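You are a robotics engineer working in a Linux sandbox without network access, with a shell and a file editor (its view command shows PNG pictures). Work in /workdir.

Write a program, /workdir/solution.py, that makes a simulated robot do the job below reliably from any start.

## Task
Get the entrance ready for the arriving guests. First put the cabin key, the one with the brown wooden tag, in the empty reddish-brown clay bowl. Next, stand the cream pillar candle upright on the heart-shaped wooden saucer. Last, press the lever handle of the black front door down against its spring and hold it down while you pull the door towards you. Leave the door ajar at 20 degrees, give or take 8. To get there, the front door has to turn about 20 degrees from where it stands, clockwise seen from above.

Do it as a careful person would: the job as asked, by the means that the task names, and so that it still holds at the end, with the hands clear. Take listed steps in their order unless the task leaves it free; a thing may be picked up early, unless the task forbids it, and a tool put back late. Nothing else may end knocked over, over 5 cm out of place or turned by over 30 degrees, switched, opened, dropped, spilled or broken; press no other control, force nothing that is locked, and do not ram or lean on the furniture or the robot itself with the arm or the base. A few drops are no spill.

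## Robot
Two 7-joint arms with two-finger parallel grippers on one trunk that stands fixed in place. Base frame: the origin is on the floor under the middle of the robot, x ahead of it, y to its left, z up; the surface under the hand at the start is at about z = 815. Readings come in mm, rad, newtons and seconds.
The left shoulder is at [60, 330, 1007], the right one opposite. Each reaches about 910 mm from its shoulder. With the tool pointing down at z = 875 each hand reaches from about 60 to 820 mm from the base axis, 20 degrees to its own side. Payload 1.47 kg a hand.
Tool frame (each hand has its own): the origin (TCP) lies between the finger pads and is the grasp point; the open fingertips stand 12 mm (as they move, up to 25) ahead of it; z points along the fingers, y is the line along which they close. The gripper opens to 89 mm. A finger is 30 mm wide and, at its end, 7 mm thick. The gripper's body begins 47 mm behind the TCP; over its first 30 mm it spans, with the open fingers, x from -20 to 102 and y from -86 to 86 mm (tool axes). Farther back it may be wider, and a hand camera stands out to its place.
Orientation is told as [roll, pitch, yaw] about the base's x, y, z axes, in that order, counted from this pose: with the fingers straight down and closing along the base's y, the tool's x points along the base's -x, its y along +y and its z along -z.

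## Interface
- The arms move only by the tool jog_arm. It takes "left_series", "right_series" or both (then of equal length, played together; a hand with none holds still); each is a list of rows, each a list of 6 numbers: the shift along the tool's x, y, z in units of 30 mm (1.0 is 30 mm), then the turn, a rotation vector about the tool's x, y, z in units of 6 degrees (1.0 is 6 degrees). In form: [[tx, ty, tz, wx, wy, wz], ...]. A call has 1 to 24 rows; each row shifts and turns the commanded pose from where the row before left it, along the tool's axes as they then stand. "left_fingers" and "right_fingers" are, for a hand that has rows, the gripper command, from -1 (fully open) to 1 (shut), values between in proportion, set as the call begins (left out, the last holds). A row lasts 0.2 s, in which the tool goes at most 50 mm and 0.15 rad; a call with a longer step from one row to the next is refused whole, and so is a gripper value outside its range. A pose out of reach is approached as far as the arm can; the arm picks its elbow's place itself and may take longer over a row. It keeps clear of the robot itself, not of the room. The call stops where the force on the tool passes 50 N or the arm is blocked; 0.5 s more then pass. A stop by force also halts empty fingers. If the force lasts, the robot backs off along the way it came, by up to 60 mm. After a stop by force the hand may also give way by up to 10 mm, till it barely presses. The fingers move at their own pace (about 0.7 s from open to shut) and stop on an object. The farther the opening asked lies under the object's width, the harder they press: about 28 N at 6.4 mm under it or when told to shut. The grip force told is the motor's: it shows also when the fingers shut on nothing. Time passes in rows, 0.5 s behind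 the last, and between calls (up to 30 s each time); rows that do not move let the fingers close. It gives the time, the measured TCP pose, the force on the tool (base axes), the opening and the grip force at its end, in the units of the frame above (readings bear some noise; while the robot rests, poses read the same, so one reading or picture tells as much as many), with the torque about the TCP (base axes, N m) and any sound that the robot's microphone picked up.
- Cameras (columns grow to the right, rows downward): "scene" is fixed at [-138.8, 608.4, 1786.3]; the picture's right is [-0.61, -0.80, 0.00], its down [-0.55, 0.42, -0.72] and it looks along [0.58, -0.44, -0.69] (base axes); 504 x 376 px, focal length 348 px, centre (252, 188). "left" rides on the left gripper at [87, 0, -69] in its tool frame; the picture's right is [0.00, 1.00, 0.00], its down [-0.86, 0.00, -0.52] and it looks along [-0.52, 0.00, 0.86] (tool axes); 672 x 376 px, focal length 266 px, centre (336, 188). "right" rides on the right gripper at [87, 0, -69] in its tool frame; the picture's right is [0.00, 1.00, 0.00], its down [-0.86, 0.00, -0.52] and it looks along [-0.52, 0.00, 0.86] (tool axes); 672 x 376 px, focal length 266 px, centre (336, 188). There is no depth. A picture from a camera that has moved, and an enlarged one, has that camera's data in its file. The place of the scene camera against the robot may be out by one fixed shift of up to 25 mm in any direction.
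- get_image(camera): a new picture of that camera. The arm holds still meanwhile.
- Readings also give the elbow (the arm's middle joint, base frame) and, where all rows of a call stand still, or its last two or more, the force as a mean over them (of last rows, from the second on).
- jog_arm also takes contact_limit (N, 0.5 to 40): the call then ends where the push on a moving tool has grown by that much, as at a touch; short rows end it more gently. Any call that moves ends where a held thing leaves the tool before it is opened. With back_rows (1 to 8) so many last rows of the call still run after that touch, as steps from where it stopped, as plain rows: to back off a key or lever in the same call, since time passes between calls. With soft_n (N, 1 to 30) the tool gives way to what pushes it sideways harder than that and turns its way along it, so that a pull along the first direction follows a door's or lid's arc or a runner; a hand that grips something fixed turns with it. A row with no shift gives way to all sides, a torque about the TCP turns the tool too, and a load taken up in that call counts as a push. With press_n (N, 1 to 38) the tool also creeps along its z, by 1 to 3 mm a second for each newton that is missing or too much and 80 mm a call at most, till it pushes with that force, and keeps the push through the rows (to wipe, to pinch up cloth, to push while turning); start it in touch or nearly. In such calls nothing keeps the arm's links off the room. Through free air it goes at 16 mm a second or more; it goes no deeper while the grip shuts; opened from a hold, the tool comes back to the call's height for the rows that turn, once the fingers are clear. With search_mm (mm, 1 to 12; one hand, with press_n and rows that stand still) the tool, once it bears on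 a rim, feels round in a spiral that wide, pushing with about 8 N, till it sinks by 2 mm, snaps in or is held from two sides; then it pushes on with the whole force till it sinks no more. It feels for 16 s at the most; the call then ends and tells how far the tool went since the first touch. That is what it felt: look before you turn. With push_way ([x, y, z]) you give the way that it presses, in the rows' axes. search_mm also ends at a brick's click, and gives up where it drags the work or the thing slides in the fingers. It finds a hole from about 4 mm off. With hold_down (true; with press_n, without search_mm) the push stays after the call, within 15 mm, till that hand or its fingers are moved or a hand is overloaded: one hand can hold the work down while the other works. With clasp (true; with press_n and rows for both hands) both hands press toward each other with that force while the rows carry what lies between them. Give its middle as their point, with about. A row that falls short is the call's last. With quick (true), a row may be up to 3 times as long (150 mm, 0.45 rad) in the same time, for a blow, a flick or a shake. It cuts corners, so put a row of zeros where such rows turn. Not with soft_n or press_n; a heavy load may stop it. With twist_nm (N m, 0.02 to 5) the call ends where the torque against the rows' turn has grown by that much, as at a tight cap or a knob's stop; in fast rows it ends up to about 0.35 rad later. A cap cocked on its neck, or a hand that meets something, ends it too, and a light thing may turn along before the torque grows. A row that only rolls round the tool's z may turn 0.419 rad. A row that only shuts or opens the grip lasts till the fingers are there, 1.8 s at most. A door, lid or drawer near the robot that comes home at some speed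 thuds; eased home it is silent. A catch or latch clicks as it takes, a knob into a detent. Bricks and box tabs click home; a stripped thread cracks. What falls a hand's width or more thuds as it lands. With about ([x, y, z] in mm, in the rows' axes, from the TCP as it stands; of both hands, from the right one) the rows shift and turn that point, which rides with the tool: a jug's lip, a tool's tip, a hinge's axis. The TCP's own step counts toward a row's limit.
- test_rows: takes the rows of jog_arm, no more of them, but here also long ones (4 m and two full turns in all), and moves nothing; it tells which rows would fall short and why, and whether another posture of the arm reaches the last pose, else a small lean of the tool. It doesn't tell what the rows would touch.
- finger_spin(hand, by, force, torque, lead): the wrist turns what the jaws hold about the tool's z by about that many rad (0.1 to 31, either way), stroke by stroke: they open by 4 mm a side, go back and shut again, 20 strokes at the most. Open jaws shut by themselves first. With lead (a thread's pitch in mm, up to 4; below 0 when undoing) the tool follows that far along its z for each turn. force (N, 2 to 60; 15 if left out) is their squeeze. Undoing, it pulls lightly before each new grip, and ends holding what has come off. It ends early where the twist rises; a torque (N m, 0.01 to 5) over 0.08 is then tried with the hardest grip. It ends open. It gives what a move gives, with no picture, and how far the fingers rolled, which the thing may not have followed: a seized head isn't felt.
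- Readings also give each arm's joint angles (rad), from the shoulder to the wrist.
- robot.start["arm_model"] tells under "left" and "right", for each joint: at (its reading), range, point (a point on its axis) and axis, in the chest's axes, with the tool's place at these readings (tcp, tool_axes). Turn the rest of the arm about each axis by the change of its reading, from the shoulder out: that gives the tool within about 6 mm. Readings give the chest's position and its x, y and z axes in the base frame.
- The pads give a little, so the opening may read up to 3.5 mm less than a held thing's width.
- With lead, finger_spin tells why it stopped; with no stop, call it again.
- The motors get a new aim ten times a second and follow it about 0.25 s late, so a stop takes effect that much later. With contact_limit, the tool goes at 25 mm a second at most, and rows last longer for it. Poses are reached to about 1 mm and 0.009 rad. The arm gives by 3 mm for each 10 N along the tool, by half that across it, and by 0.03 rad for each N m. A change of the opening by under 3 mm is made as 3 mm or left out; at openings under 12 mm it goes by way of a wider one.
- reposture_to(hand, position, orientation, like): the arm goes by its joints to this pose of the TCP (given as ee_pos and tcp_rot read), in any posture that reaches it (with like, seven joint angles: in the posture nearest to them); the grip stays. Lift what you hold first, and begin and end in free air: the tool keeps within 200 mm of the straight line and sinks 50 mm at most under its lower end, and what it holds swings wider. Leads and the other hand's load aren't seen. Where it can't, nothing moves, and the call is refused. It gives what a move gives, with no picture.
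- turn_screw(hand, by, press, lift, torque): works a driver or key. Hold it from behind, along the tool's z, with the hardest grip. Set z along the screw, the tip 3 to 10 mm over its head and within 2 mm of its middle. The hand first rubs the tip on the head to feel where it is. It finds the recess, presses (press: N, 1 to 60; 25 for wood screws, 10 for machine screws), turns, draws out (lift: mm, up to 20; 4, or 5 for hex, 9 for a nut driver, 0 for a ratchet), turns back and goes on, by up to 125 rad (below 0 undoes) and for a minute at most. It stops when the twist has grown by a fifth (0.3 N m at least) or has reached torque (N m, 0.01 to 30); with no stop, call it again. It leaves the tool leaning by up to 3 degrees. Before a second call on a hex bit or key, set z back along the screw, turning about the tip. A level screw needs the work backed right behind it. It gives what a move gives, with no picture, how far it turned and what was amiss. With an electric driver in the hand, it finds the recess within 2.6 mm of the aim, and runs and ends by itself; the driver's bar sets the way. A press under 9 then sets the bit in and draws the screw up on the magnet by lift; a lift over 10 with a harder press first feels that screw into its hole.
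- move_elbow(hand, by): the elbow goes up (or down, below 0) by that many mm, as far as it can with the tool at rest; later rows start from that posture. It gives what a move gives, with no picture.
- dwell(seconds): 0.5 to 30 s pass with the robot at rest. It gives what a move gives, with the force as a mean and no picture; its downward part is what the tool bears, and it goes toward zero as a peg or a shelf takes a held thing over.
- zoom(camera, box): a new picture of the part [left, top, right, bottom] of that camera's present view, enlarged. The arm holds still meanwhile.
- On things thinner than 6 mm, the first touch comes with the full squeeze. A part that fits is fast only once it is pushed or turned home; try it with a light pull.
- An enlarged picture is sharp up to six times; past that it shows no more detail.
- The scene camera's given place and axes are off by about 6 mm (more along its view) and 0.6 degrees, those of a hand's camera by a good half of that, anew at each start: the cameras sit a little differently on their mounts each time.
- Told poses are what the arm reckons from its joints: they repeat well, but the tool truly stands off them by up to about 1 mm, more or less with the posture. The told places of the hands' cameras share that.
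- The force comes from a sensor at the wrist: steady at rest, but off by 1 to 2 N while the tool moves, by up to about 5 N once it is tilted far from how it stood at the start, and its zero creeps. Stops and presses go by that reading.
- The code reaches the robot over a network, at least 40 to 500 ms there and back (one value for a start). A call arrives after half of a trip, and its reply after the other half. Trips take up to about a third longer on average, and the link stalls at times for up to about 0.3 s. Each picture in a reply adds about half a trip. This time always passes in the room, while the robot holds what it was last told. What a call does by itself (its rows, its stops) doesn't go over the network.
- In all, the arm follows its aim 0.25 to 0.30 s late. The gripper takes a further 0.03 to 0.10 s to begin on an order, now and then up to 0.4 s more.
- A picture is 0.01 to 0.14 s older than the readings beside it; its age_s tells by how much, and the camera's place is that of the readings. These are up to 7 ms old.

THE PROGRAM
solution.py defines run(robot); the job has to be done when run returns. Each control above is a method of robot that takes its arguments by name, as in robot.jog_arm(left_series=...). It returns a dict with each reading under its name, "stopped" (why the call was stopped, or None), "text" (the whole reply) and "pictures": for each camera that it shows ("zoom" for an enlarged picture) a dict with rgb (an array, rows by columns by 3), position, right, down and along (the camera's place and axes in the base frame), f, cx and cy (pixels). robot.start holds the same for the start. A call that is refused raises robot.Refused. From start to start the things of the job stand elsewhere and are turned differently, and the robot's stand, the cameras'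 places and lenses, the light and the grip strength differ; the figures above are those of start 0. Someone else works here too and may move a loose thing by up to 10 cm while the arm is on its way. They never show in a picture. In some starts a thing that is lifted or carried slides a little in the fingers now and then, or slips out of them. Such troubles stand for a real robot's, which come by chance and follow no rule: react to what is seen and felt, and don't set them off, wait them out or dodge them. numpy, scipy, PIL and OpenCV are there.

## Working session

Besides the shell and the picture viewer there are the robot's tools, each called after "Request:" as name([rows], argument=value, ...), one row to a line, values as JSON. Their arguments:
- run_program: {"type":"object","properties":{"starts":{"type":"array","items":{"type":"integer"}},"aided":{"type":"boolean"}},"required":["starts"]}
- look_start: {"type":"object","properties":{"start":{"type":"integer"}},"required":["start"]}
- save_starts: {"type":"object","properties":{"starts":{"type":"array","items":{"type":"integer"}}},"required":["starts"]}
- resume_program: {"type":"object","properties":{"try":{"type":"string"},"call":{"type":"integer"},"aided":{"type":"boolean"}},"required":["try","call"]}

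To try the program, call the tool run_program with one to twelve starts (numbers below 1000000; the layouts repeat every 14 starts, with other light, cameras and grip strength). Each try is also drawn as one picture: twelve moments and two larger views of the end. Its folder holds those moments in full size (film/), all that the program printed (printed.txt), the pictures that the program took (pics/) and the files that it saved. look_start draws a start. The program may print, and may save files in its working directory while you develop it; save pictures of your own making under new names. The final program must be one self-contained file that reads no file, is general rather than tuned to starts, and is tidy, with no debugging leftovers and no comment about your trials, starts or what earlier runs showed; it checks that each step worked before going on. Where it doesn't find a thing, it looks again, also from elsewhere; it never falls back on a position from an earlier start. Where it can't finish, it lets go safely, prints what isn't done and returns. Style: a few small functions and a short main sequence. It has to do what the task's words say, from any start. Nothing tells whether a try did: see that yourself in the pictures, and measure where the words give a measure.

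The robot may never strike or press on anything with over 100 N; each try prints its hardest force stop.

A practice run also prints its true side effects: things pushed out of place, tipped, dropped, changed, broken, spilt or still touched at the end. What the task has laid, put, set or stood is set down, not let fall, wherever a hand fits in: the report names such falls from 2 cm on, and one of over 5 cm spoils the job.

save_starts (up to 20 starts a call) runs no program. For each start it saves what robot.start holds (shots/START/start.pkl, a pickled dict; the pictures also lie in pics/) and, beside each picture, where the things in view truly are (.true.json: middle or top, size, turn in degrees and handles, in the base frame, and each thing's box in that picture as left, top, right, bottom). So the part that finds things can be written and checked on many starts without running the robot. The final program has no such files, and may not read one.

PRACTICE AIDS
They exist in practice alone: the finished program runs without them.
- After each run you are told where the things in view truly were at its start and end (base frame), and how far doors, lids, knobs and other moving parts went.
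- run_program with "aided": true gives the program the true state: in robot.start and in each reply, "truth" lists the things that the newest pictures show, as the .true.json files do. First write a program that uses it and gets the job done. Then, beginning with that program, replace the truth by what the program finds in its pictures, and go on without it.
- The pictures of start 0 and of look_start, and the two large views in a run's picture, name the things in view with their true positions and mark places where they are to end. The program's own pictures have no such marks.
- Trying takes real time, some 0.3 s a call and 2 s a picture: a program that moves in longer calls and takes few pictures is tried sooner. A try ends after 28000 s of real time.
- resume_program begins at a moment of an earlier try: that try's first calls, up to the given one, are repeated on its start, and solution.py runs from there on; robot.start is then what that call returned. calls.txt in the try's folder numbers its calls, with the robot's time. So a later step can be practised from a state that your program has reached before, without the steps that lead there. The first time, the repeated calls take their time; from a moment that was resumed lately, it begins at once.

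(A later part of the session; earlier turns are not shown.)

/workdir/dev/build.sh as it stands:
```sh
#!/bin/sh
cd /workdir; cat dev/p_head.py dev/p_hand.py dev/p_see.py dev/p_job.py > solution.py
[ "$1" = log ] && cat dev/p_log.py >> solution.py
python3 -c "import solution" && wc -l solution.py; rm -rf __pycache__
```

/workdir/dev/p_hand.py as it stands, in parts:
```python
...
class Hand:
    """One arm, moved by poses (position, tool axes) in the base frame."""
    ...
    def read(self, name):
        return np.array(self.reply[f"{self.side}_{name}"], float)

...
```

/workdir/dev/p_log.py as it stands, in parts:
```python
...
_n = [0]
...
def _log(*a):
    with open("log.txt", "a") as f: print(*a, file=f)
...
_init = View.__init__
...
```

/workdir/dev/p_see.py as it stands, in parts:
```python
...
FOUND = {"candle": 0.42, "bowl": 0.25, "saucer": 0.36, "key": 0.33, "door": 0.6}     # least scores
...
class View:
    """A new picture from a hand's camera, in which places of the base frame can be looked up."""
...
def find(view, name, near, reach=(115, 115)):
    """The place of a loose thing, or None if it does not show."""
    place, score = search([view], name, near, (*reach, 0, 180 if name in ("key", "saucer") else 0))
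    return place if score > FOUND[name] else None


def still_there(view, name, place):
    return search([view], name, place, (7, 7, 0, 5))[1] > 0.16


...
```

```bash
cd /workdir; cat dev/p_job.py dev/p_log.py; cat dev/pv.py dev/data.py; ls runs
```

```text
# ---------------------------------------------------------------- at the table

def survey(hand, scene, *wanted):
    """Look over the table, from one side after another, until the wanted things are in the scene afresh."""
    seen = {}
    for spot, yaw in (((370, -180, 1145), 0), ((410, -50, 1120), 0), ((410, -310, 1120), 0), ((400, -180, 1140), -180)):
        travel(hand, np.array(spot, float), yaw, opening=OPEN)
        view = View(hand)
        for name in ("candle", "bowl", "saucer", "key"):
            place = find(view, name, Place((470, -220), TABLE, 0), (200, 360))
            if place:
                seen[name] = scene[name] = place
                if name == "candle":
                    view.hide_candle(place.xy, place.z)
        if "bowl" in seen and key_shows_in(view, seen["bowl"]):
            seen["key"] = scene["key"] = None
        missing = [name for name in FOUND if name != "door" and name not in (seen if name in wanted else scene)]
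        if not missing:
            return view
    raise Failed("cannot see the " + " or the ".join(missing))


def come_down_on(hand, scene, name, go_above, lowest, **options):
    """Hover until the thing is seen to lie still, then go down to a touch or `lowest`; follow it if it is moved."""
    for _ in range(6):
        go_above(scene[name])
        before = scene.pop(name)
        seen = find(View(hand), name, before)
        require(seen, f"lost sight of the {name}")
        scene[name] = seen
        if distance(seen.xy, before.xy) < 6:
            go_above(seen)
            height = hand.pose()[0][2]
            hand.to_height(lowest, contact_limit=3, **options)
            if still_there(View(hand), name, seen):
                return
            hand.to_height(height)
    raise Failed(f"the {name} does not lie still")


def pick_up(hand, scene, name, go_above, height, width, opening):
    come_down_on(hand, scene, name, go_above, height, opening=opening)
    require(hand.pose()[0][2] < height + 12, f"something is in the way of the {name}")
    hand.grip(0)
    hand.taken_at = hand.pose()[0], wrist_yaw(hand)
    require(hand.holds(width), f"missed the {name}")
    hand.to_height(height + LIFT, step=10)
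    require(hand.holds(width), f"the {name} slipped out")


def let_go(hand):
    """Open the fingers and draw them back clear of the things."""
    hand.grip(min(OPEN, max(1.45 * hand.read("grip_width"), 40)))
    hand.taken_at = None
    hand.draw_back(max(HOVER - hand.pose()[0][2], 0))


def put_back(hand):
    """After a failed attempt: set down what is still held where it came from, and let go."""
    if hand.taken_at and hand.holds(45, within=35):
        position, yaw = hand.taken_at
        if distance(position, hand.pose()[0]) > 5:
            travel(hand, position + LIFT * UP, yaw, step=20)
            hand.to_height(position[2] - 3, contact_limit=3)
    let_go(hand)


def room_for_hand(key, candle_xy):
    """The gap between the candle and the hand (body, knuckles, camera, motor) when that is down at the key."""
    offset = (candle_xy - key.xy) @ rot("z", key.yaw)[:2, :2] - (6, 0)
    boxes = [((-24, -50), (24, 50)), ((-6, -70), (6, 70)), ((0, -14), (105, 14)), ((-57, -25), (0, 25))]
    return min(distance(offset, np.clip(offset, *box)) for box in boxes) - CANDLE_RADIUS


def free_spot(view, scene):
    """The nearest bare patch of the table where the candle is out of the way."""
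    candle = scene["candle"].xy
    patch = np.array(arc(20) + arc(44))
    for shift in sorted(grid(*[np.arange(-160, 161, 10.0)] * 2), key=np.linalg.norm):
        spot = candle + shift
        if (room_for_hand(scene["key"], spot) > 22 and distance(spot, scene["bowl"].xy) > 118
                and distance(spot, scene["saucer"].xy) > 105 and spot[0] < SHELF_X + 90):
            bare = likeness(view.colour(np.array([[at(spot + p, TABLE) for p in patch]]))[0], TABLE_TOP) > 0.3
            if np.all(bare | (np.linalg.norm(shift + patch, axis=1) < 46)):
                return spot
    raise Failed("the candle is in the way of the key and there is no room for it elsewhere")


def pick_up_candle(hand, scene, yaw):
    if distance(scene["candle"].xy, scene["saucer"].xy) < 45:
        scene["candle"] = scene["candle"]._replace(z=TABLE + SAUCER_HEIGHT)
    pick_up(hand, scene, "candle", lambda candle: travel(hand, at(candle.xy, HOVER), yaw, opening=OPEN),
            scene["candle"].z + CANDLE_GRIP, 2 * CANDLE_RADIUS, OPEN)


def carry_candle(hand, scene, xy):
    """Low over the table, unless the bowl is in the way."""
    way = np.linspace(hand.pose()[0][:2], xy, 20)
    over_bowl = min(distance(point, scene["bowl"].xy) for point in way) < BOWL_RADIUS + CANDLE_RADIUS + 4
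    height = HOVER if over_bowl else TABLE + CANDLE_GRIP + LIFT
    hand.follow([hand.pose()] + [(at(point, height), hand.pose()[1]) for point in way[[0, -1, -1]]], step=15)
    require(hand.holds(2 * CANDLE_RADIUS), "the candle slipped out")


def set_candle_aside(hand, scene, view):
    spot = free_spot(view, scene)
    pick_up_candle(hand, scene, wrist_yaw(hand))
    carry_candle(hand, scene, spot)
    hand.to_height(TABLE + CANDLE_GRIP - 4, contact_limit=3)
    let_go(hand)


def put_key_in_bowl(hand, scene):
    def above_key(key):
        require(room_for_hand(key, scene["candle"].xy) > 7, "the candle is in the way of the key")
        travel(hand, at(key.xy + 6 * heading(key.yaw), HOVER), key.yaw - 180, opening=OPEN)

    def above_bowl(bowl):
        travel(hand, at(bowl.xy + 22 * heading(-90), TABLE + 108), -90, KEY_TILT, height=HOVER + 20, step=25)
        require(hand.holds(TAG_WIDTH), "the key slipped out")

    view = survey(hand, scene, "key", "bowl", "candle")
    if scene["key"] is None:
        return
    if room_for_hand(scene["key"], scene["candle"].xy) < 10:
        set_candle_aside(hand, scene, view)
        survey(hand, scene, "key", "candle")
    pick_up(hand, scene, "key", above_key, TABLE + 27, TAG_WIDTH, 44)
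    come_down_on(hand, scene, "bowl", above_bowl, TABLE + 40)
    let_go(hand)
    require(key_shows_in(View(hand), scene["bowl"]), "the key is not in the bowl")


def stand_candle_on_saucer(hand, scene):
    survey(hand, scene, "candle")
    pick_up_candle(hand, scene, scene["saucer"].yaw)     # at this yaw the heart's lobes show beside the candle
    come_down_on(hand, scene, "saucer", lambda saucer: carry_candle(hand, scene, saucer.xy), TABLE + CANDLE_GRIP + 4)
    let_go(hand)
    view, saucer = View(hand), scene["saucer"]
    candle = find(view, "candle", saucer._replace(z=TABLE + SAUCER_HEIGHT))
    require(candle and distance(candle.xy, saucer.xy) < 14, "the candle does not stand in the saucer's middle")
    view.hide_candle(candle.xy, candle.z)
    require(still_there(view, "saucer", saucer), "the saucer is not under the candle")
    travel(hand, at((370, -180), 1145), wrist_yaw(hand))


# ---------------------------------------------------------------- at the door

def door_axes(yaw, pressed=0.0):
    """Tool axes for the lever: slanting down at the door, the camera on the hinge's side."""
    return rot("z", yaw) @ rot("x", -pressed) @ rot("y", -35) @ upright(-90)


def on_lever(door, pressed=0.0):
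    spindle = at(door.xy, door.z)
    return spindle + rot("z", door.yaw) @ rot("x", -pressed) @ LEVER_GRIP, door_axes(door.yaw, pressed)


def swung(door, angle):
    """The door's place once it has turned clockwise by the angle."""
    shift = (rot("z", door.yaw) - rot("z", door.yaw - angle)) @ HINGE
    return Place(door.xy + shift[:2], door.z, door.yaw - angle)


def eased(first, last, count):
    return first + (last - first) * (1 - np.cos(np.linspace(0, np.pi, count))) / 2


def face_door(hand, scene):
    """Take the left hand away from the table, in a posture from which it can work the lever."""
    orientation = Rotation.from_matrix(door_axes(35) @ FINGERS_DOWN).as_euler("xyz").tolist()
    hand.reply = hand.robot.reposture_to(hand=hand.side, position=[400, 350, 1150], orientation=orientation,
                                         like=[0, -0.8, 0, 2.4, 0, 1, 1.9])
    require(not hand.reply["stopped"], "the left arm was stopped on its way")


def find_door(hand):
    """The place of the shut door, from two pictures of its lever and the corner of its pane."""
    views = []
    for spot, yaw in (((400, 350, 1150), 35), ((410, 580, 1150), 0), ((440, 400, 1190), 20), ((440, 620, 1120), -10)):
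        hand.move(spot, door_axes(yaw), opening=30)
        views.append(View(hand))
        if len(views) > 1:
            rough, _ = search(views[-2:], "door", Place((730, 380), LEVER_HEIGHT, 0), (100, 120, 6, 2))
            door, score = search(views[-2:], "door", rough, (20, 15, 18, 6))
            if score > FOUND["door"]:
                return door
    raise Failed("cannot see the door's lever")


def door_angle(hand, shut):
    """How far the door is seen to stand open, looked at from two distances if need be."""
    angles = np.arange(-2, 45, 0.5)
    for _ in range(2):
        view = View(hand)
        scores = match([view], "door", np.array([np.r_[swung(shut, angle)] for angle in angles]), 2.0)
        if search([view], "door", swung(shut, angles[scores.argmax()]), (15, 15, 6, 3))[1] > 0.4:
            return angles[scores.argmax()]
        hand.draw_back(40)
    raise Failed("cannot see how far the door is open")


def grip_lever(hand, door):
    """Shut the fingers on the lever, giving way to it; return the door's place as felt."""
    position, axes = on_lever(door)
    hand.move(position - 90 * axes[:, 2], axes, opening=55)
    require(not hand.move(position, contact_limit=8), "something is in the way of the lever")
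    hand.grip(0, soft_n=3)
    require(hand.holds(LEVER_WIDTH), "missed the lever")
    give = hand.pose()[0] - position
    return Place(door.xy + give[:2], door.z + give[2], door.yaw)


def felt_angles(hand, door):
    """How far the hand on the lever has pressed it, and how far it has swung the door."""
    position = hand.pose()[0]
    pressed = np.degrees(np.arcsin(np.clip((on_lever(door)[0][2] - position[2]) / LEVER_GRIP[1], 0, 1)))
    return pressed, min(np.arange(-45, 45, 0.2), key=lambda a: distance(on_lever(swung(door, a), pressed)[0], position))


def turn_door(hand, door, angle):
    """Press the lever down, swing the door by the angle, ease the lever up again and let go."""
    door = grip_lever(hand, door)
    stopped = hand.follow([hand.pose()] + [on_lever(door, pressed) for pressed in eased(0, LEVER_TRAVEL, 14)])
    stopped = stopped or hand.move(*on_lever(door, LEVER_TRAVEL), step=3)     # makes up for the give of the arm
    if not stopped and hand.holds(LEVER_WIDTH) and felt_angles(hand, door)[0] > 0.75 * LEVER_TRAVEL:
        hand.follow([on_lever(swung(door, turned), LEVER_TRAVEL) for turned in eased(0, angle, 24)])
    require(hand.holds(LEVER_WIDTH), "the lever slipped out")
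    pressed, turned = felt_angles(hand, door)
    door = swung(door, turned)
    hand.follow([hand.pose()] + [on_lever(door, up) for up in eased(pressed, 2, 14)])
    hand.move(*on_lever(door), step=1.5)
    leave_lever(hand)


def leave_lever(hand):
    if hand.pose()[0][2] < LEVER_HEIGHT + 70:
        hand.grip(55)
        hand.draw_back(130)


def set_door_ajar(hand, scene):
    angle = door_angle(hand, scene["door"]) if "door" in scene else 0.0
    if angle < 2:
        scene["door"], angle = find_door(hand), 0.0
    if abs(angle - AJAR) > 4:
        turn_door(hand, swung(scene["door"], angle), AJAR - angle)
        angle = door_angle(hand, scene["door"])
        require(abs(angle - AJAR) <= 4, f"the door stands open by {angle:.0f} degrees")


# ---------------------------------------------------------------- the job

def succeeds(step, hand, scene, recover, attempts):
    for _ in range(attempts):
        try:
            step(hand, scene)
            return True
        except (Failed, hand.robot.Refused) as trouble:
            print("Attempt given up:", trouble)
            with contextlib.suppress(Failed, hand.robot.Refused):
                recover(hand)
    return False


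def run(robot):
    right, left, scene = Hand(robot, "right"), Hand(robot, "left"), {}
    steps = [("left arm out of the way", face_door, left, leave_lever, 2),
             ("key in the bowl", put_key_in_bowl, right, put_back, 8),
             ("candle on the saucer", stand_candle_on_saucer, right, put_back, 10),
             ("door ajar", set_door_ajar, left, leave_lever, 3)]
    for done, (_, step, hand, recover, attempts) in enumerate(steps):
        if not succeeds(step, hand, scene, recover, attempts):
            print("Not done:", ", ".join(name for name, *_ in steps[done:]))
            return
    print("The key is in the bowl, the candle on the saucer and the door ajar.")


# ---------------------------------------------------------------- development log
_n = [0]
np.set_printoptions(suppress=True)
def _log(*a):
    with open("log.txt", "a") as f: print(*a, file=f)
_jog = Hand.jog
def jog(self, rows, opening=None, **o):
    import sys
    r = _jog(self, rows, opening, **o)
    f = sys._getframe(1); names = []
    while f and len(names) < 6: names.append(f.f_code.co_name); f = f.f_back
    who = [n for n in names if n not in ("follow", "move", "jog", "succeeds", "run", "<lambda>")][:2]
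    _log(f"{self.reply['t']:.1f} {'/'.join(who)} {self.read('ee_pos').round()} w{self.read('grip_width')} g{self.read('gripper_force'):.0f} F{self.read('wrist_force').round()} {(r or '')[:90]}"
         + "".join(" | " + l[:100] for l in self.reply["text"].split("\n") if "sound" in l or "hear" in l))
    return r
Hand.jog = jog
_init = View.__init__
def init(self, hand):
    _init(self, hand); _n[0] += 1; self.n = _n[0]
View.__init__ = init
_search = search
def search(views, name, near, reach):
    p, s = _search(views, name, near, reach)
    _log(f"   v{views[-1].n} {name} r{reach[0]} {np.r_[p].round(1)} {s:.2f}"); return p, s
_req = require
def require(c, why):
    if not c: _log("FAILED", why)
    _req(c, why)
_angle = door_angle
def door_angle(hand, shut):
    a = _angle(hand, shut); _log("door angle", a); return a
import sys,glob,cv2,numpy as np
# pv.py run:view ... -> /tmp/m.png (views numbered as in log.txt)
ims=[]
for a in sys.argv[1:]:
    r,vs=a.split(':'); f=[x for x in sorted(glob.glob(f'/workdir/runs/*_start{r}/pics/*.png')) if '/000_' not in x]
    last=max(x.split('/')[3] for x in f); f=[x for x in f if x.split('/')[3]==last]
    for v in vs.split(','):
        im=cv2.imread(f[int(v)-1]); cv2.putText(im,f'{r} v{v}',(5,20),0,.7,(0,255,0),2); ims.append(im)
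n=3 if len(ims)>4 else 2
ims+=[ims[0]*0]*(-len(ims)%n)
im=np.vstack([np.hstack(ims[i:i+n]) for i in range(0,len(ims),n)])
if n==3: im=cv2.resize(im,None,fx=.8,fy=.8,interpolation=cv2.INTER_AREA)
cv2.imwrite('/tmp/m.png',im)
import pickle,glob,cv2,numpy as np,sys
sys.path.insert(0,'/workdir'); import tr
def logs(pat='runs/*/log.pkl'):
    for f in sorted(glob.glob('/workdir/'+pat)):
        L=pickle.load(open(f,'rb'))
        for e in L: e['pic']['rgb']=cv2.imdecode(e['pic']['rgb'],1); e['run']=f.split('/')[-2]
        yield L
def shots():
    import os
    for s in sorted(map(int,os.listdir('/workdir/shots'))):
        d=tr.start(s); yield [dict(why='survey',pic=d['pictures']['right'],truth=tr.truth(s),run=f'shot{s}',width=89,pose=(np.array(d['right_ee_pos']),np.diag([-1.,1,-1])))]
NAMES = dict(key="cabin key", bowl="clay bowl", candle="pillar candle", saucer="heart saucer")
def T(e,n):
    for t in e['truth'] or []:
        if t['name']==NAMES.get(n,n): return t
def C(t): return np.array(t.get('centre',t.get('top')))
def proj(c,P):
    d=np.asarray(P)-c['position']; z=d@c['along']
    return np.stack([c['cx']+c['f']*(d@c['right'])/z,c['cy']+c['f']*(d@c['down'])/z],-1)
def samp(c,P):
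    uv=proj(c,P).astype('f4'); return cv2.remap(c['rgb'],uv[...,0]-.5,uv[...,1]-.5,1)
def patch(e,n,z,half=75,res=.5):
    t=T(e,n); a,b=np.meshgrid(np.arange(-half,half,res),np.arange(-half,half,res)); y=np.radians(t['yaw'])
    c=C(t); return samp(e['pic'],np.stack([c[0]+a*np.cos(y)-b*np.sin(y),c[1]+a*np.sin(y)+b*np.cos(y),z+0*a],-1))
002_start0
003_start0
004_start0
005_start0
006_start1
006_start10
006_start11
006_start12
006_start2
006_start3
006_start4
006_start5
006_start6
006_start7
006_start8
006_start9
008_start0
008_start2
009_start0
010_start0
011_start0
012_start101
012_start103
012_start104
012_start105
012_start107
012_start109
```

```bash
cd /workdir; ls runs/012_start104 runs/012_start104/pics | head -60; cat runs/012_start104/pics/015_right.json 2>/dev/null || cat $(ls runs/012_start104/pics/*.json | sed -n 10p); head -70 runs/012_start104/log.txt; cat dev/ev.py; cat tr.py
```

```text
runs/012_start104:
calls.txt
film
film.png
log.txt
pics
printed.txt
solution.py

runs/012_start104/pics:
000_left.json
000_left.png
000_right.json
000_right.png
000_scene.json
000_scene.png
004_right.json
004_right.png
007_right.json
007_right.png
010_right.json
010_right.png
021_right.json
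021_right.png
025_right.json
025_right.png
027_right.json
027_right.png
032_right.json
032_right.png
037_right.json
037_right.png
039_right.json
039_right.png
043_right.json
043_right.png
046_right.json
046_right.png
049_right.json
049_right.png
053_right.json
053_right.png
055_right.json
055_right.png
059_right.json
059_right.png
064_right.json
064_right.png
074_right.json
074_right.png
078_right.json
078_right.png
080_right.json
080_right.png
084_right.json
084_right.png
089_right.json
089_right.png
098_right.json
098_right.png
{"position": [460.1, -127.1, 911.4], "right": [0.058, -0.9983, 0.0037], "down": [-0.8532, -0.0476, 0.5194], "along": [-0.5183, -0.0333, -0.8545], "f": 265.5, "cx": 336.0, "cy": 188.0, "age_s": 0.038}8.4 travel/survey [ 370. -179. 1144.] w88.8 g0 F[0. 0. 0.] 
   v1 candle r200 [ 343.7 -243.3  815.     0. ] 0.93
   v1 bowl r200 [ 430.5 -380.9  815.     0. ] 0.63
   v1 saucer r200 [ 445.2  -30.2  815.  -167. ] 0.80
   v1 key r200 [ 363.9 -143.5  815.     4.7] 0.61
13.3 travel/come_down_on [ 343. -244.  966.] w88.8 g0 F[0. 0. 0.] 
   v2 candle r115 [ 341.  -243.1  815.     0. ] 0.97
14.7 travel/come_down_on [ 341. -243.  964.] w88.8 g0 F[0. 0. 0.] 
17.8 to_height/come_down_on [ 341. -243.  903.] w88.8 g0 F[ 0.  0. -0.] 
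   v3 candle r7 [ 341.2 -241.4  815.    -1.8] 0.73
20.1 grip/pick_up [ 341. -242.  904.] w63.6 g27 F[0. 1. 2.] 
21.8 to_height/pick_up [ 341. -243.  946.] w63.6 g28 F[ 0.  0. -3.] 
24.4 carry_candle/set_candle_aside [ 454. -223.  948.] w63.6 g28 F[-0. -0. -3.] 
27.2 to_height/set_candle_aside [ 454. -223.  904.] w63.2 g28 F[-0.  0. -2.] stopped in row 4 (right hand): the force on the tool changed by as much as was asked; the 
29.3 grip/let_go [ 454. -223.  904.] w88.8 g0 F[-0.  0.  0.] 
30.9 draw_back/let_go [ 454. -223.  965.] w88.8 g0 F[-0.  0. -0.] 
33.5 travel/survey [ 371. -180. 1145.] w88.8 g0 F[ 0.  0. -0.] 
   v4 candle r200 [ 457.6 -227.5  815.     0. ] 0.95
   v4 bowl r200 [ 432.3 -381.5  815.     0. ] 0.65
   v4 saucer r200 [ 445.5  -30.   815.  -166.5] 0.80
   v4 key r200 [ 364.  -143.   815.     4.2] 0.62
43.2 travel/above_key [ 370. -142.  966.] w88.8 g0 F[-0.  0. -0.] 
   v5 key r115 [ 366.7 -133.3  815.     3. ] 0.80
45.0 travel/above_key [ 372. -133.  964.] w88.8 g0 F[-0.  0. -0.] 
   v6 key r115 [ 367.2 -133.3  815.     3.2] 0.79
46.6 travel/above_key [ 374. -133.  966.] w88.8 g0 F[-0.  0.  0.] 
52.2 to_height/come_down_on [ 374. -133.  842.] w44.1 g0 F[-0.  0.  0.] 
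   v7 key r7 [ 370.6 -132.4  815.     2.9] 0.52
54.3 grip/pick_up [ 373. -133.  842.] w27.9 g28 F[0. 0. 0.] 
56.0 to_height/pick_up [ 373. -132.  887.] w27.9 g27 F[ 0.  0. -0.] 
61.0 travel/above_bowl [ 433. -404.  923.] w27.9 g28 F[-1.  1. -1.] 
   v8 bowl r115 [ 426.2 -376.2  815.     0. ] 0.50
62.5 travel/above_bowl [ 426. -399.  923.] w27.9 g28 F[-0.  1. -1.] 
   v9 bowl r115 [ 425.7 -376.1  815.     0. ] 0.47
63.9 travel/above_bowl [ 426. -398.  923.] w27.9 g28 F[-0.  1. -1.] 
66.9 to_height/come_down_on [ 426. -397.  873.] w27.9 g28 F[-0.  1. -1.] stopped in row 5 (right hand): the force on the tool changed by as much as was asked; the 
   v10 bowl r7 [ 424.9 -376.9  815.    -4.9] 0.56
69.0 grip/let_go [ 426. -397.  874.] w39.9 g0 F[-0.  1. -1.] 
71.1 draw_back/let_go [ 425. -429.  960.] w39.9 g0 F[-1.  1. -1.] 
75.7 travel/survey [ 372. -180. 1146.] w88.8 g0 F[0. 0. 0.] 
   v12 candle r200 [ 457.7 -227.6  815.     0. ] 0.95
   v12 bowl r200 [ 431.5 -384.9  815.     0. ] 0.58
   v12 saucer r200 [ 445.6  -30.3  815.  -166.5] 0.80
   v12 key r200 [ 436.1 -408.2  815.    77.8] 0.16
85.6 travel/come_down_on [ 457. -227.  966.] w88.8 g0 F[0. 0. 0.] 
   v13 candle r115 [ 460.3 -218.5  815.     0. ] 0.48
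87.1 travel/come_down_on [ 460. -218.  965.] w88.8 g0 F[0. 0. 0.] 
   v14 candle r115 [ 460.2 -218.3  815.     0. ] 0.47
88.5 travel/come_down_on [ 460. -219.  965.] w88.8 g0 F[0. 0. 0.] 
91.7 to_height/come_down_on [ 460. -218.  903.] w88.8 g0 F[0. 0. 0.] 
   v15 candle r7 [ 467.2 -217.4  815.     0.4] 0.25
94.0 grip/pick_up [ 460. -219.  903.] w64.0 g28 F[ 0. -0. -0.] 
95.6 to_height/pick_up [ 460. -218.  948.] w64.0 g28 F[ 0.  0. -3.] 
99.3 carry_candle/come_down_on [445. -31. 948.] w64.0 g28 F[-0.  0. -3.] 
   v16 saucer r115 [ 448.4  -21.9  815.  -166.1] 0.23
FAILED lost sight of the saucer
104.7 travel/put_back [ 461. -219.  949.] w64.0 g28 F[ 0.  0. -3.] 
107.6 to_height/put_back [ 461. -218.  903.] w64.0 g28 F[ 0. -0. -2.] stopped in row 4 (right hand): the force on the tool changed by as much as was asked; the 
109.6 grip/let_go [ 461. -218.  903.] w88.8 g0 F[0. 0. 0.] 
111.2 draw_back/let_go [ 461. -219.  965.] w88.8 g0 F[0. 0. 0.] 
118.3 travel/survey [ 371. -180. 1145.] w88.8 g0 F[0. 0. 0.] 
   v17 candle r200 [ 457.  -224.5  815.     0. ] 0.95
   v17 bowl r200 [ 428.9 -383.2  815.     0. ] 0.57
   v17 saucer r200 [ 445.5  -30.5  815.  -166.6] 0.81
   v17 key r200 [ 504.1 -377.5  815.   -55.6] 0.18
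128.1 travel/come_down_on [ 458. -225.  965.] w88.8 g0 F[0. 0. 0.] 
   v18 candle r115 [ 459.9 -215.3  815.     0. ] 0.48
129.5 travel/come_down_on [ 460. -215.  966.] w88.8 g0 F[-0.  0.  0.] 
   v19 candle r115 [ 459.9 -214.8  815.     0. ] 0.46
130.8 travel/come_down_on [ 460. -214.  966.] w88.8 g0 F[ 0.  0. -0.] 
import sys,time; sys.path.insert(0,'/workdir/dev')
from data import *
exec(open('/workdir/dev/p_head.py').read()+open('/workdir/dev/p_see.py').read())
from collections import defaultdict
np.set_printoptions(precision=2,suppress=True,linewidth=170)
def true_pose(e,n):
    t=T(e,n)
    if not t: return None
    c=C(t).astype(float); z=t['foot_top_z'][0] if 'foot_top_z' in t else 815
    if n=='key': c[:2]-=30*heading(t['yaw'])
    return np.r_[c[:2],z,t['yaw']-90*(n=='saucer')],t.get('tilt') or 0
def view(e):
    v=View(e['pic']); p,R=e['pose']; w=e['width']/2
    for s in(-1,1): v.hide(p+np.array([(x,s*y,z) for x in(-18,18) for y,z in((w-3,25),(w+10,25),(w-3,-47),(w+35,-47))])@R.T)
    return v
def cyl(p,r,h): return np.array([at(c+p[:2],z) for c in arc(r,0,360) for z in h])
if __name__=='__main__':
    S=defaultdict(list); import itertools
    src=shots() if sys.argv[1]=='shots' else logs(*sys.argv[2:])
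    for L in src:
        for i,e in enumerate(L):
            w=e['why']; names={'survey':['key','bowl','candle','saucer'],'key hover':['key'],'key low':['key'],'key over':['bowl'],'key down':['bowl'],'key left':['bowl'],'candle hover':['candle'],'candle low':['candle'],'candle over':['saucer'],'candle down':['saucer'],'candle left':['candle','saucer']}.get(w,[])
            if not names: continue
            v=view(e)
            for n in names:
                tp=true_pose(e,n)
                if tp is None or tp[1]>5: continue
                tp=tp[0]; t0=time.time(); tag=w
                if w=='survey': c,r=np.array([470,-220,815.,0]),[200,360,0,0]
                else: c,r=np.r_[e['pose'][0][:2],815,0],[130,130,0,0]
                if n in('key','saucer'): r[3]=180
                if n=='candle': c[2]=tp[2]
                if n=='saucer':
                    k=true_pose(e,'candle')
                    if k: v.hide(cyl(k[0],40,(k[0][2],k[0][2]+103)))
                    if k and distance(k[0][:2],tp[:2])<40: tag+=' covered'; c=tp+[5,-6,0,3]; r=[100,100,0,180]
                    elif w!='survey': continue
                p,s=search([v],n,c,r)
                d=p-tp; d[3]=wrap(d[3]) if n in('key','saucer') else 0
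                S[tag,n].append(np.r_[d,s,time.time()-t0])
                if np.hypot(*d[:2])>9 or abs(d[3])>8 or abs(d[2])>6: print('  bad',e['run'],i,tag,n,d,round(s,2))
    for k,v in S.items():
        v=np.array(v); ok=np.hypot(*v[:,:2].T)<9; g=v[ok]
        if len(g): print(str(k).ljust(33),f'{ok.sum()}/{len(v)}','mean',g[:,:4].mean(0),'sd',g[:,:4].std(0),'score',np.percentile(g[:,4],[0,10,50]),'t',v[:,5].mean().round(2))
import json,pickle,sys
def truth(s):
    out={}
    for c in ['scene','right','left']:
        for t in json.load(open(f'shots/{s}/pics/000_{c}.true.json'))['things']:
            t=dict(t); t.pop('box',None)
            out[json.dumps(t)]=t
    return list(out.values())
def start(s): return pickle.load(open(f'shots/{s}/start.pkl','rb'))
if __name__=='__main__':
    for s in range(20):
        d=start(s)
        print('==',s,d['left_ee_pos'],d['right_ee_pos'],d['pictures']['scene']['position'],d['chest position'])
        oth=[]
        for t in truth(s):
            if t['name'] in('cabin key','clay bowl','pillar candle','heart saucer'):
                print('  ',t['name'],t.get('centre',t.get('top')),t['size'],t['yaw'],t.get('tilt'))
            elif t['name']=='front door': print('  door',t['centre'],t['handles'],t['pivot'],t['axis'],t['now'])
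            else: oth.append(t['name'])
        print('  ',set(oth))
```

```bash
cd /workdir; python3 dev/pv.py 104:12,13,15,16; cat runs/012_start104/printed.txt; head -30 runs/012_start104/calls.txt
```

```text
Attempt given up: lost sight of the saucer
Attempt given up: lost sight of the saucer
Attempt given up: lost sight of the saucer
Attempt given up: lost sight of the saucer
Attempt given up: lost sight of the saucer
Attempt given up: lost sight of the saucer
Attempt given up: lost sight of the saucer
Attempt given up: lost sight of the saucer
Attempt given up: lost sight of the saucer
Attempt given up: lost sight of the saucer
Not done: candle on the saucer, door ajar
1 6.4 s reposture_to
2 8.4 s jog_arm
3 8.5 s get_image
4 13.3 s jog_arm
5 13.4 s get_image
6 14.7 s jog_arm
7 17.8 s jog_arm
8 17.9 s get_image
9 20.1 s jog_arm
10 21.8 s jog_arm
11 24.4 s jog_arm
12 27.2 s jog_arm
13 29.3 s jog_arm
14 30.9 s jog_arm
15 33.5 s jog_arm
16 33.6 s get_image
17 41.2 s jog_arm
18 43.2 s jog_arm
19 43.3 s get_image
20 45.0 s jog_arm
21 45.1 s get_image
22 46.6 s jog_arm
23 52.2 s jog_arm
24 52.3 s get_image
25 54.3 s jog_arm
26 56.0 s jog_arm
27 61.0 s jog_arm
28 61.1 s get_image
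29 62.5 s jog_arm
30 62.6 s get_image
```

View /tmp/m.png

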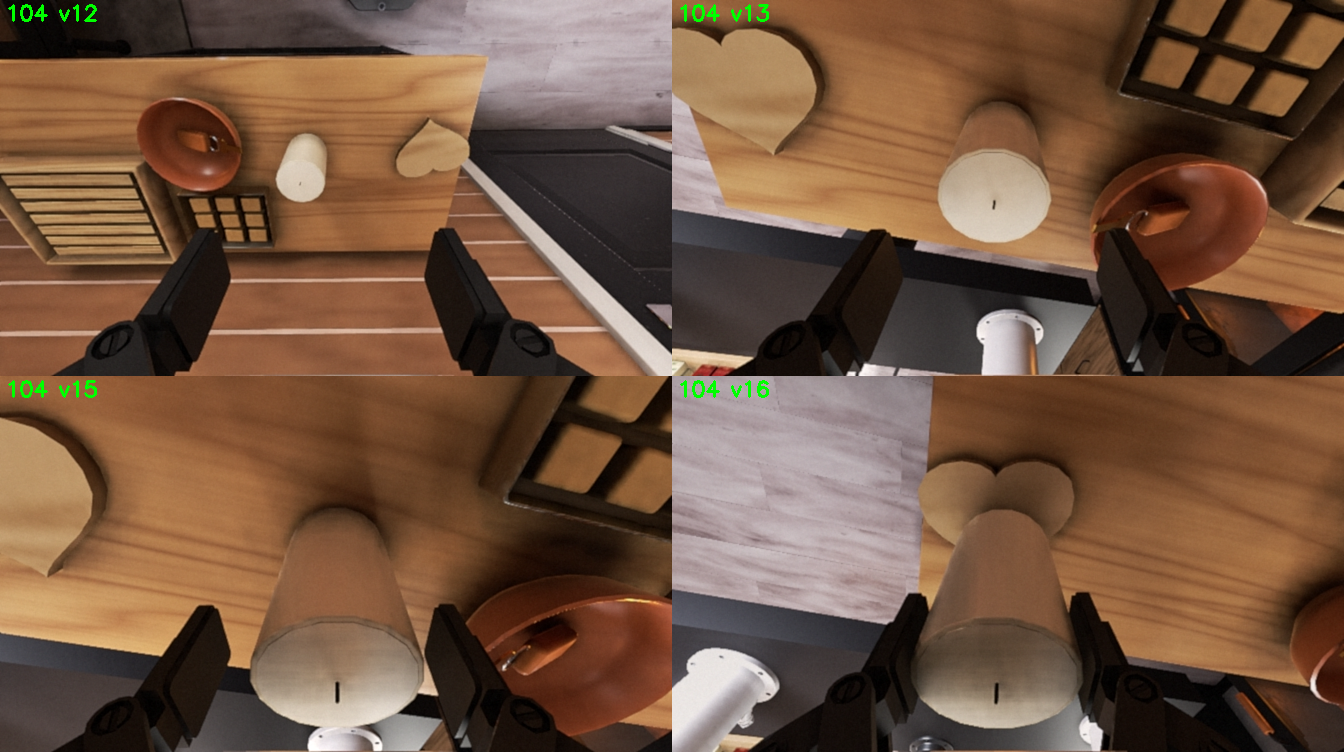

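```bash
cd /workdir; cat > /tmp/c.py <<'E'
import cv2,numpy as np
im=cv2.imread('/tmp/m.png')[...,::-1].astype('f4')
def c(x,y):
    r,g,b=np.log(im[y-2:y+3,x-2:x+3].mean((0,1))+6); return np.round([r-g,g-b,g],2)
for n,p in dict(s_far=(435,150),s_13=(760,80),s15=(50,480),s16a=(950,490),s16b=(1045,490),s16c=(1000,490),t16=(1100,490),t16b=(1000,440),t_far=(380,100),t13=(880,100),wtop12=(300,175),wside12=(305,145),wtop13=(990,185),wside13=(995,130),wside13b=(995,110),wtop15=(330,660),wside15=(335,560),wside15b=(335,520),t15=(250,540)).items(): print(n,c(*p))
E
python3 /tmp/c.py; free -m; df -h /workdir | tail -1
```

```text
s_far [0.24 0.36 4.98]
s_13 [0.22 0.35 4.99]
s15 [0.22 0.34 5.05]
s16a [0.28 0.35 4.76]
s16b [0.36 0.39 4.25]
s16c [0.35 0.4  4.15]
t16 [0.4  0.43 4.42]
t16b [0.44 0.47 4.25]
t_far [0.39 0.49 4.77]
t13 [0.35 0.46 4.82]
wtop12 [0.07 0.09 5.34]
wside12 [0.08 0.12 5.33]
wtop13 [0.11 0.15 5.18]
wside13 [0.41 0.38 4.52]
wside13b [0.38 0.38 4.35]
wtop15 [0.21 0.22 4.76]
wside15 [0.4  0.37 4.56]
wside15b [0.36 0.41 4.21]
t15 [0.38 0.43 4.71]
               total        used        free      shared  buff/cache   available
Mem:            3984         339        3654          13         210        3645
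Swap:              0           0           0
/dev/vda        252G  1.8G   80G   3% /
```

```bash
cd /workdir; python3 - <<'E'
import re
p='dev/p_see.py'; s=open(p).read()
s=s.replace('''def still_there(view, name, place):''','''def find_again(view, name, place):
    """The same for a thing seen before: a faint match will do at its old place, unless it shows better nearby."""
    same, score = search([view], name, place, (15, 15, 0, 10))
    moved, rival = search([view], name, place, (115, 115, 0, 180 if name in ("key", "saucer") else 0))
    return moved if rival > max(FOUND[name], score + 0.1) else same if score > 0.16 else None


def still_there(view, name, place):''')
open(p,'w').write(s)
p='dev/p_job.py'; s=open(p).read()
s=s.replace("seen = find(View(hand), name, before)","seen = find_again(View(hand), name, before)")
open(p,'w').write(s)
p='dev/p_log.py'; s=open(p).read()
a=s.index("_init = View.__init__"); b=s.index("_req = require")
s=s[:a]+'''_init = View.__init__
_rec = []
class _Rob:
    def __init__(s, r): s.r = r
    def get_image(s, camera): return s.r
def init(self, hand):
    import sys
    reply = hand.robot.get_image(camera=hand.side)
    fake = Hand.__new__(Hand); fake.robot = _Rob(reply); fake.side = hand.side; fake.reply = hand.reply
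    _init(self, fake); _n[0] += 1; self.n = _n[0]
    pic = dict(reply["pictures"][hand.side]); pic["rgb"] = cv2.imencode(".png", pic["rgb"])[1]
    f = sys._getframe(1); names = []
    while f and len(names) < 3: names.append(f.f_code.co_name); f = f.f_back
    self.rec = dict(n=self.n, side=hand.side, pic=pic, truth=reply.get("truth"), who=names, searches=[],
                    reply={k: v for k, v in hand.reply.items() if k not in ("pictures", "truth", "text", "arm_model")})
    _rec.append(self.rec)
View.__init__ = init
_search = search
def search(views, name, near, reach):
    p, s = _search(views, name, near, reach)
    views[-1].rec["searches"].append((name, np.r_[near], reach, np.r_[p], s))
    _log(f"   v{views[-1].n} {name} r{reach[0]} {np.r_[p].round(1)} {s:.2f}"); return p, s
_run = run
def run(robot):
    import pickle
    try: _run(robot)
    finally: pickle.dump(_rec, open("views.pkl", "wb"))
'''+s[b:]
open(p,'w').write(s)
E
dev/build.sh log
```

```text
639 solution.py
```

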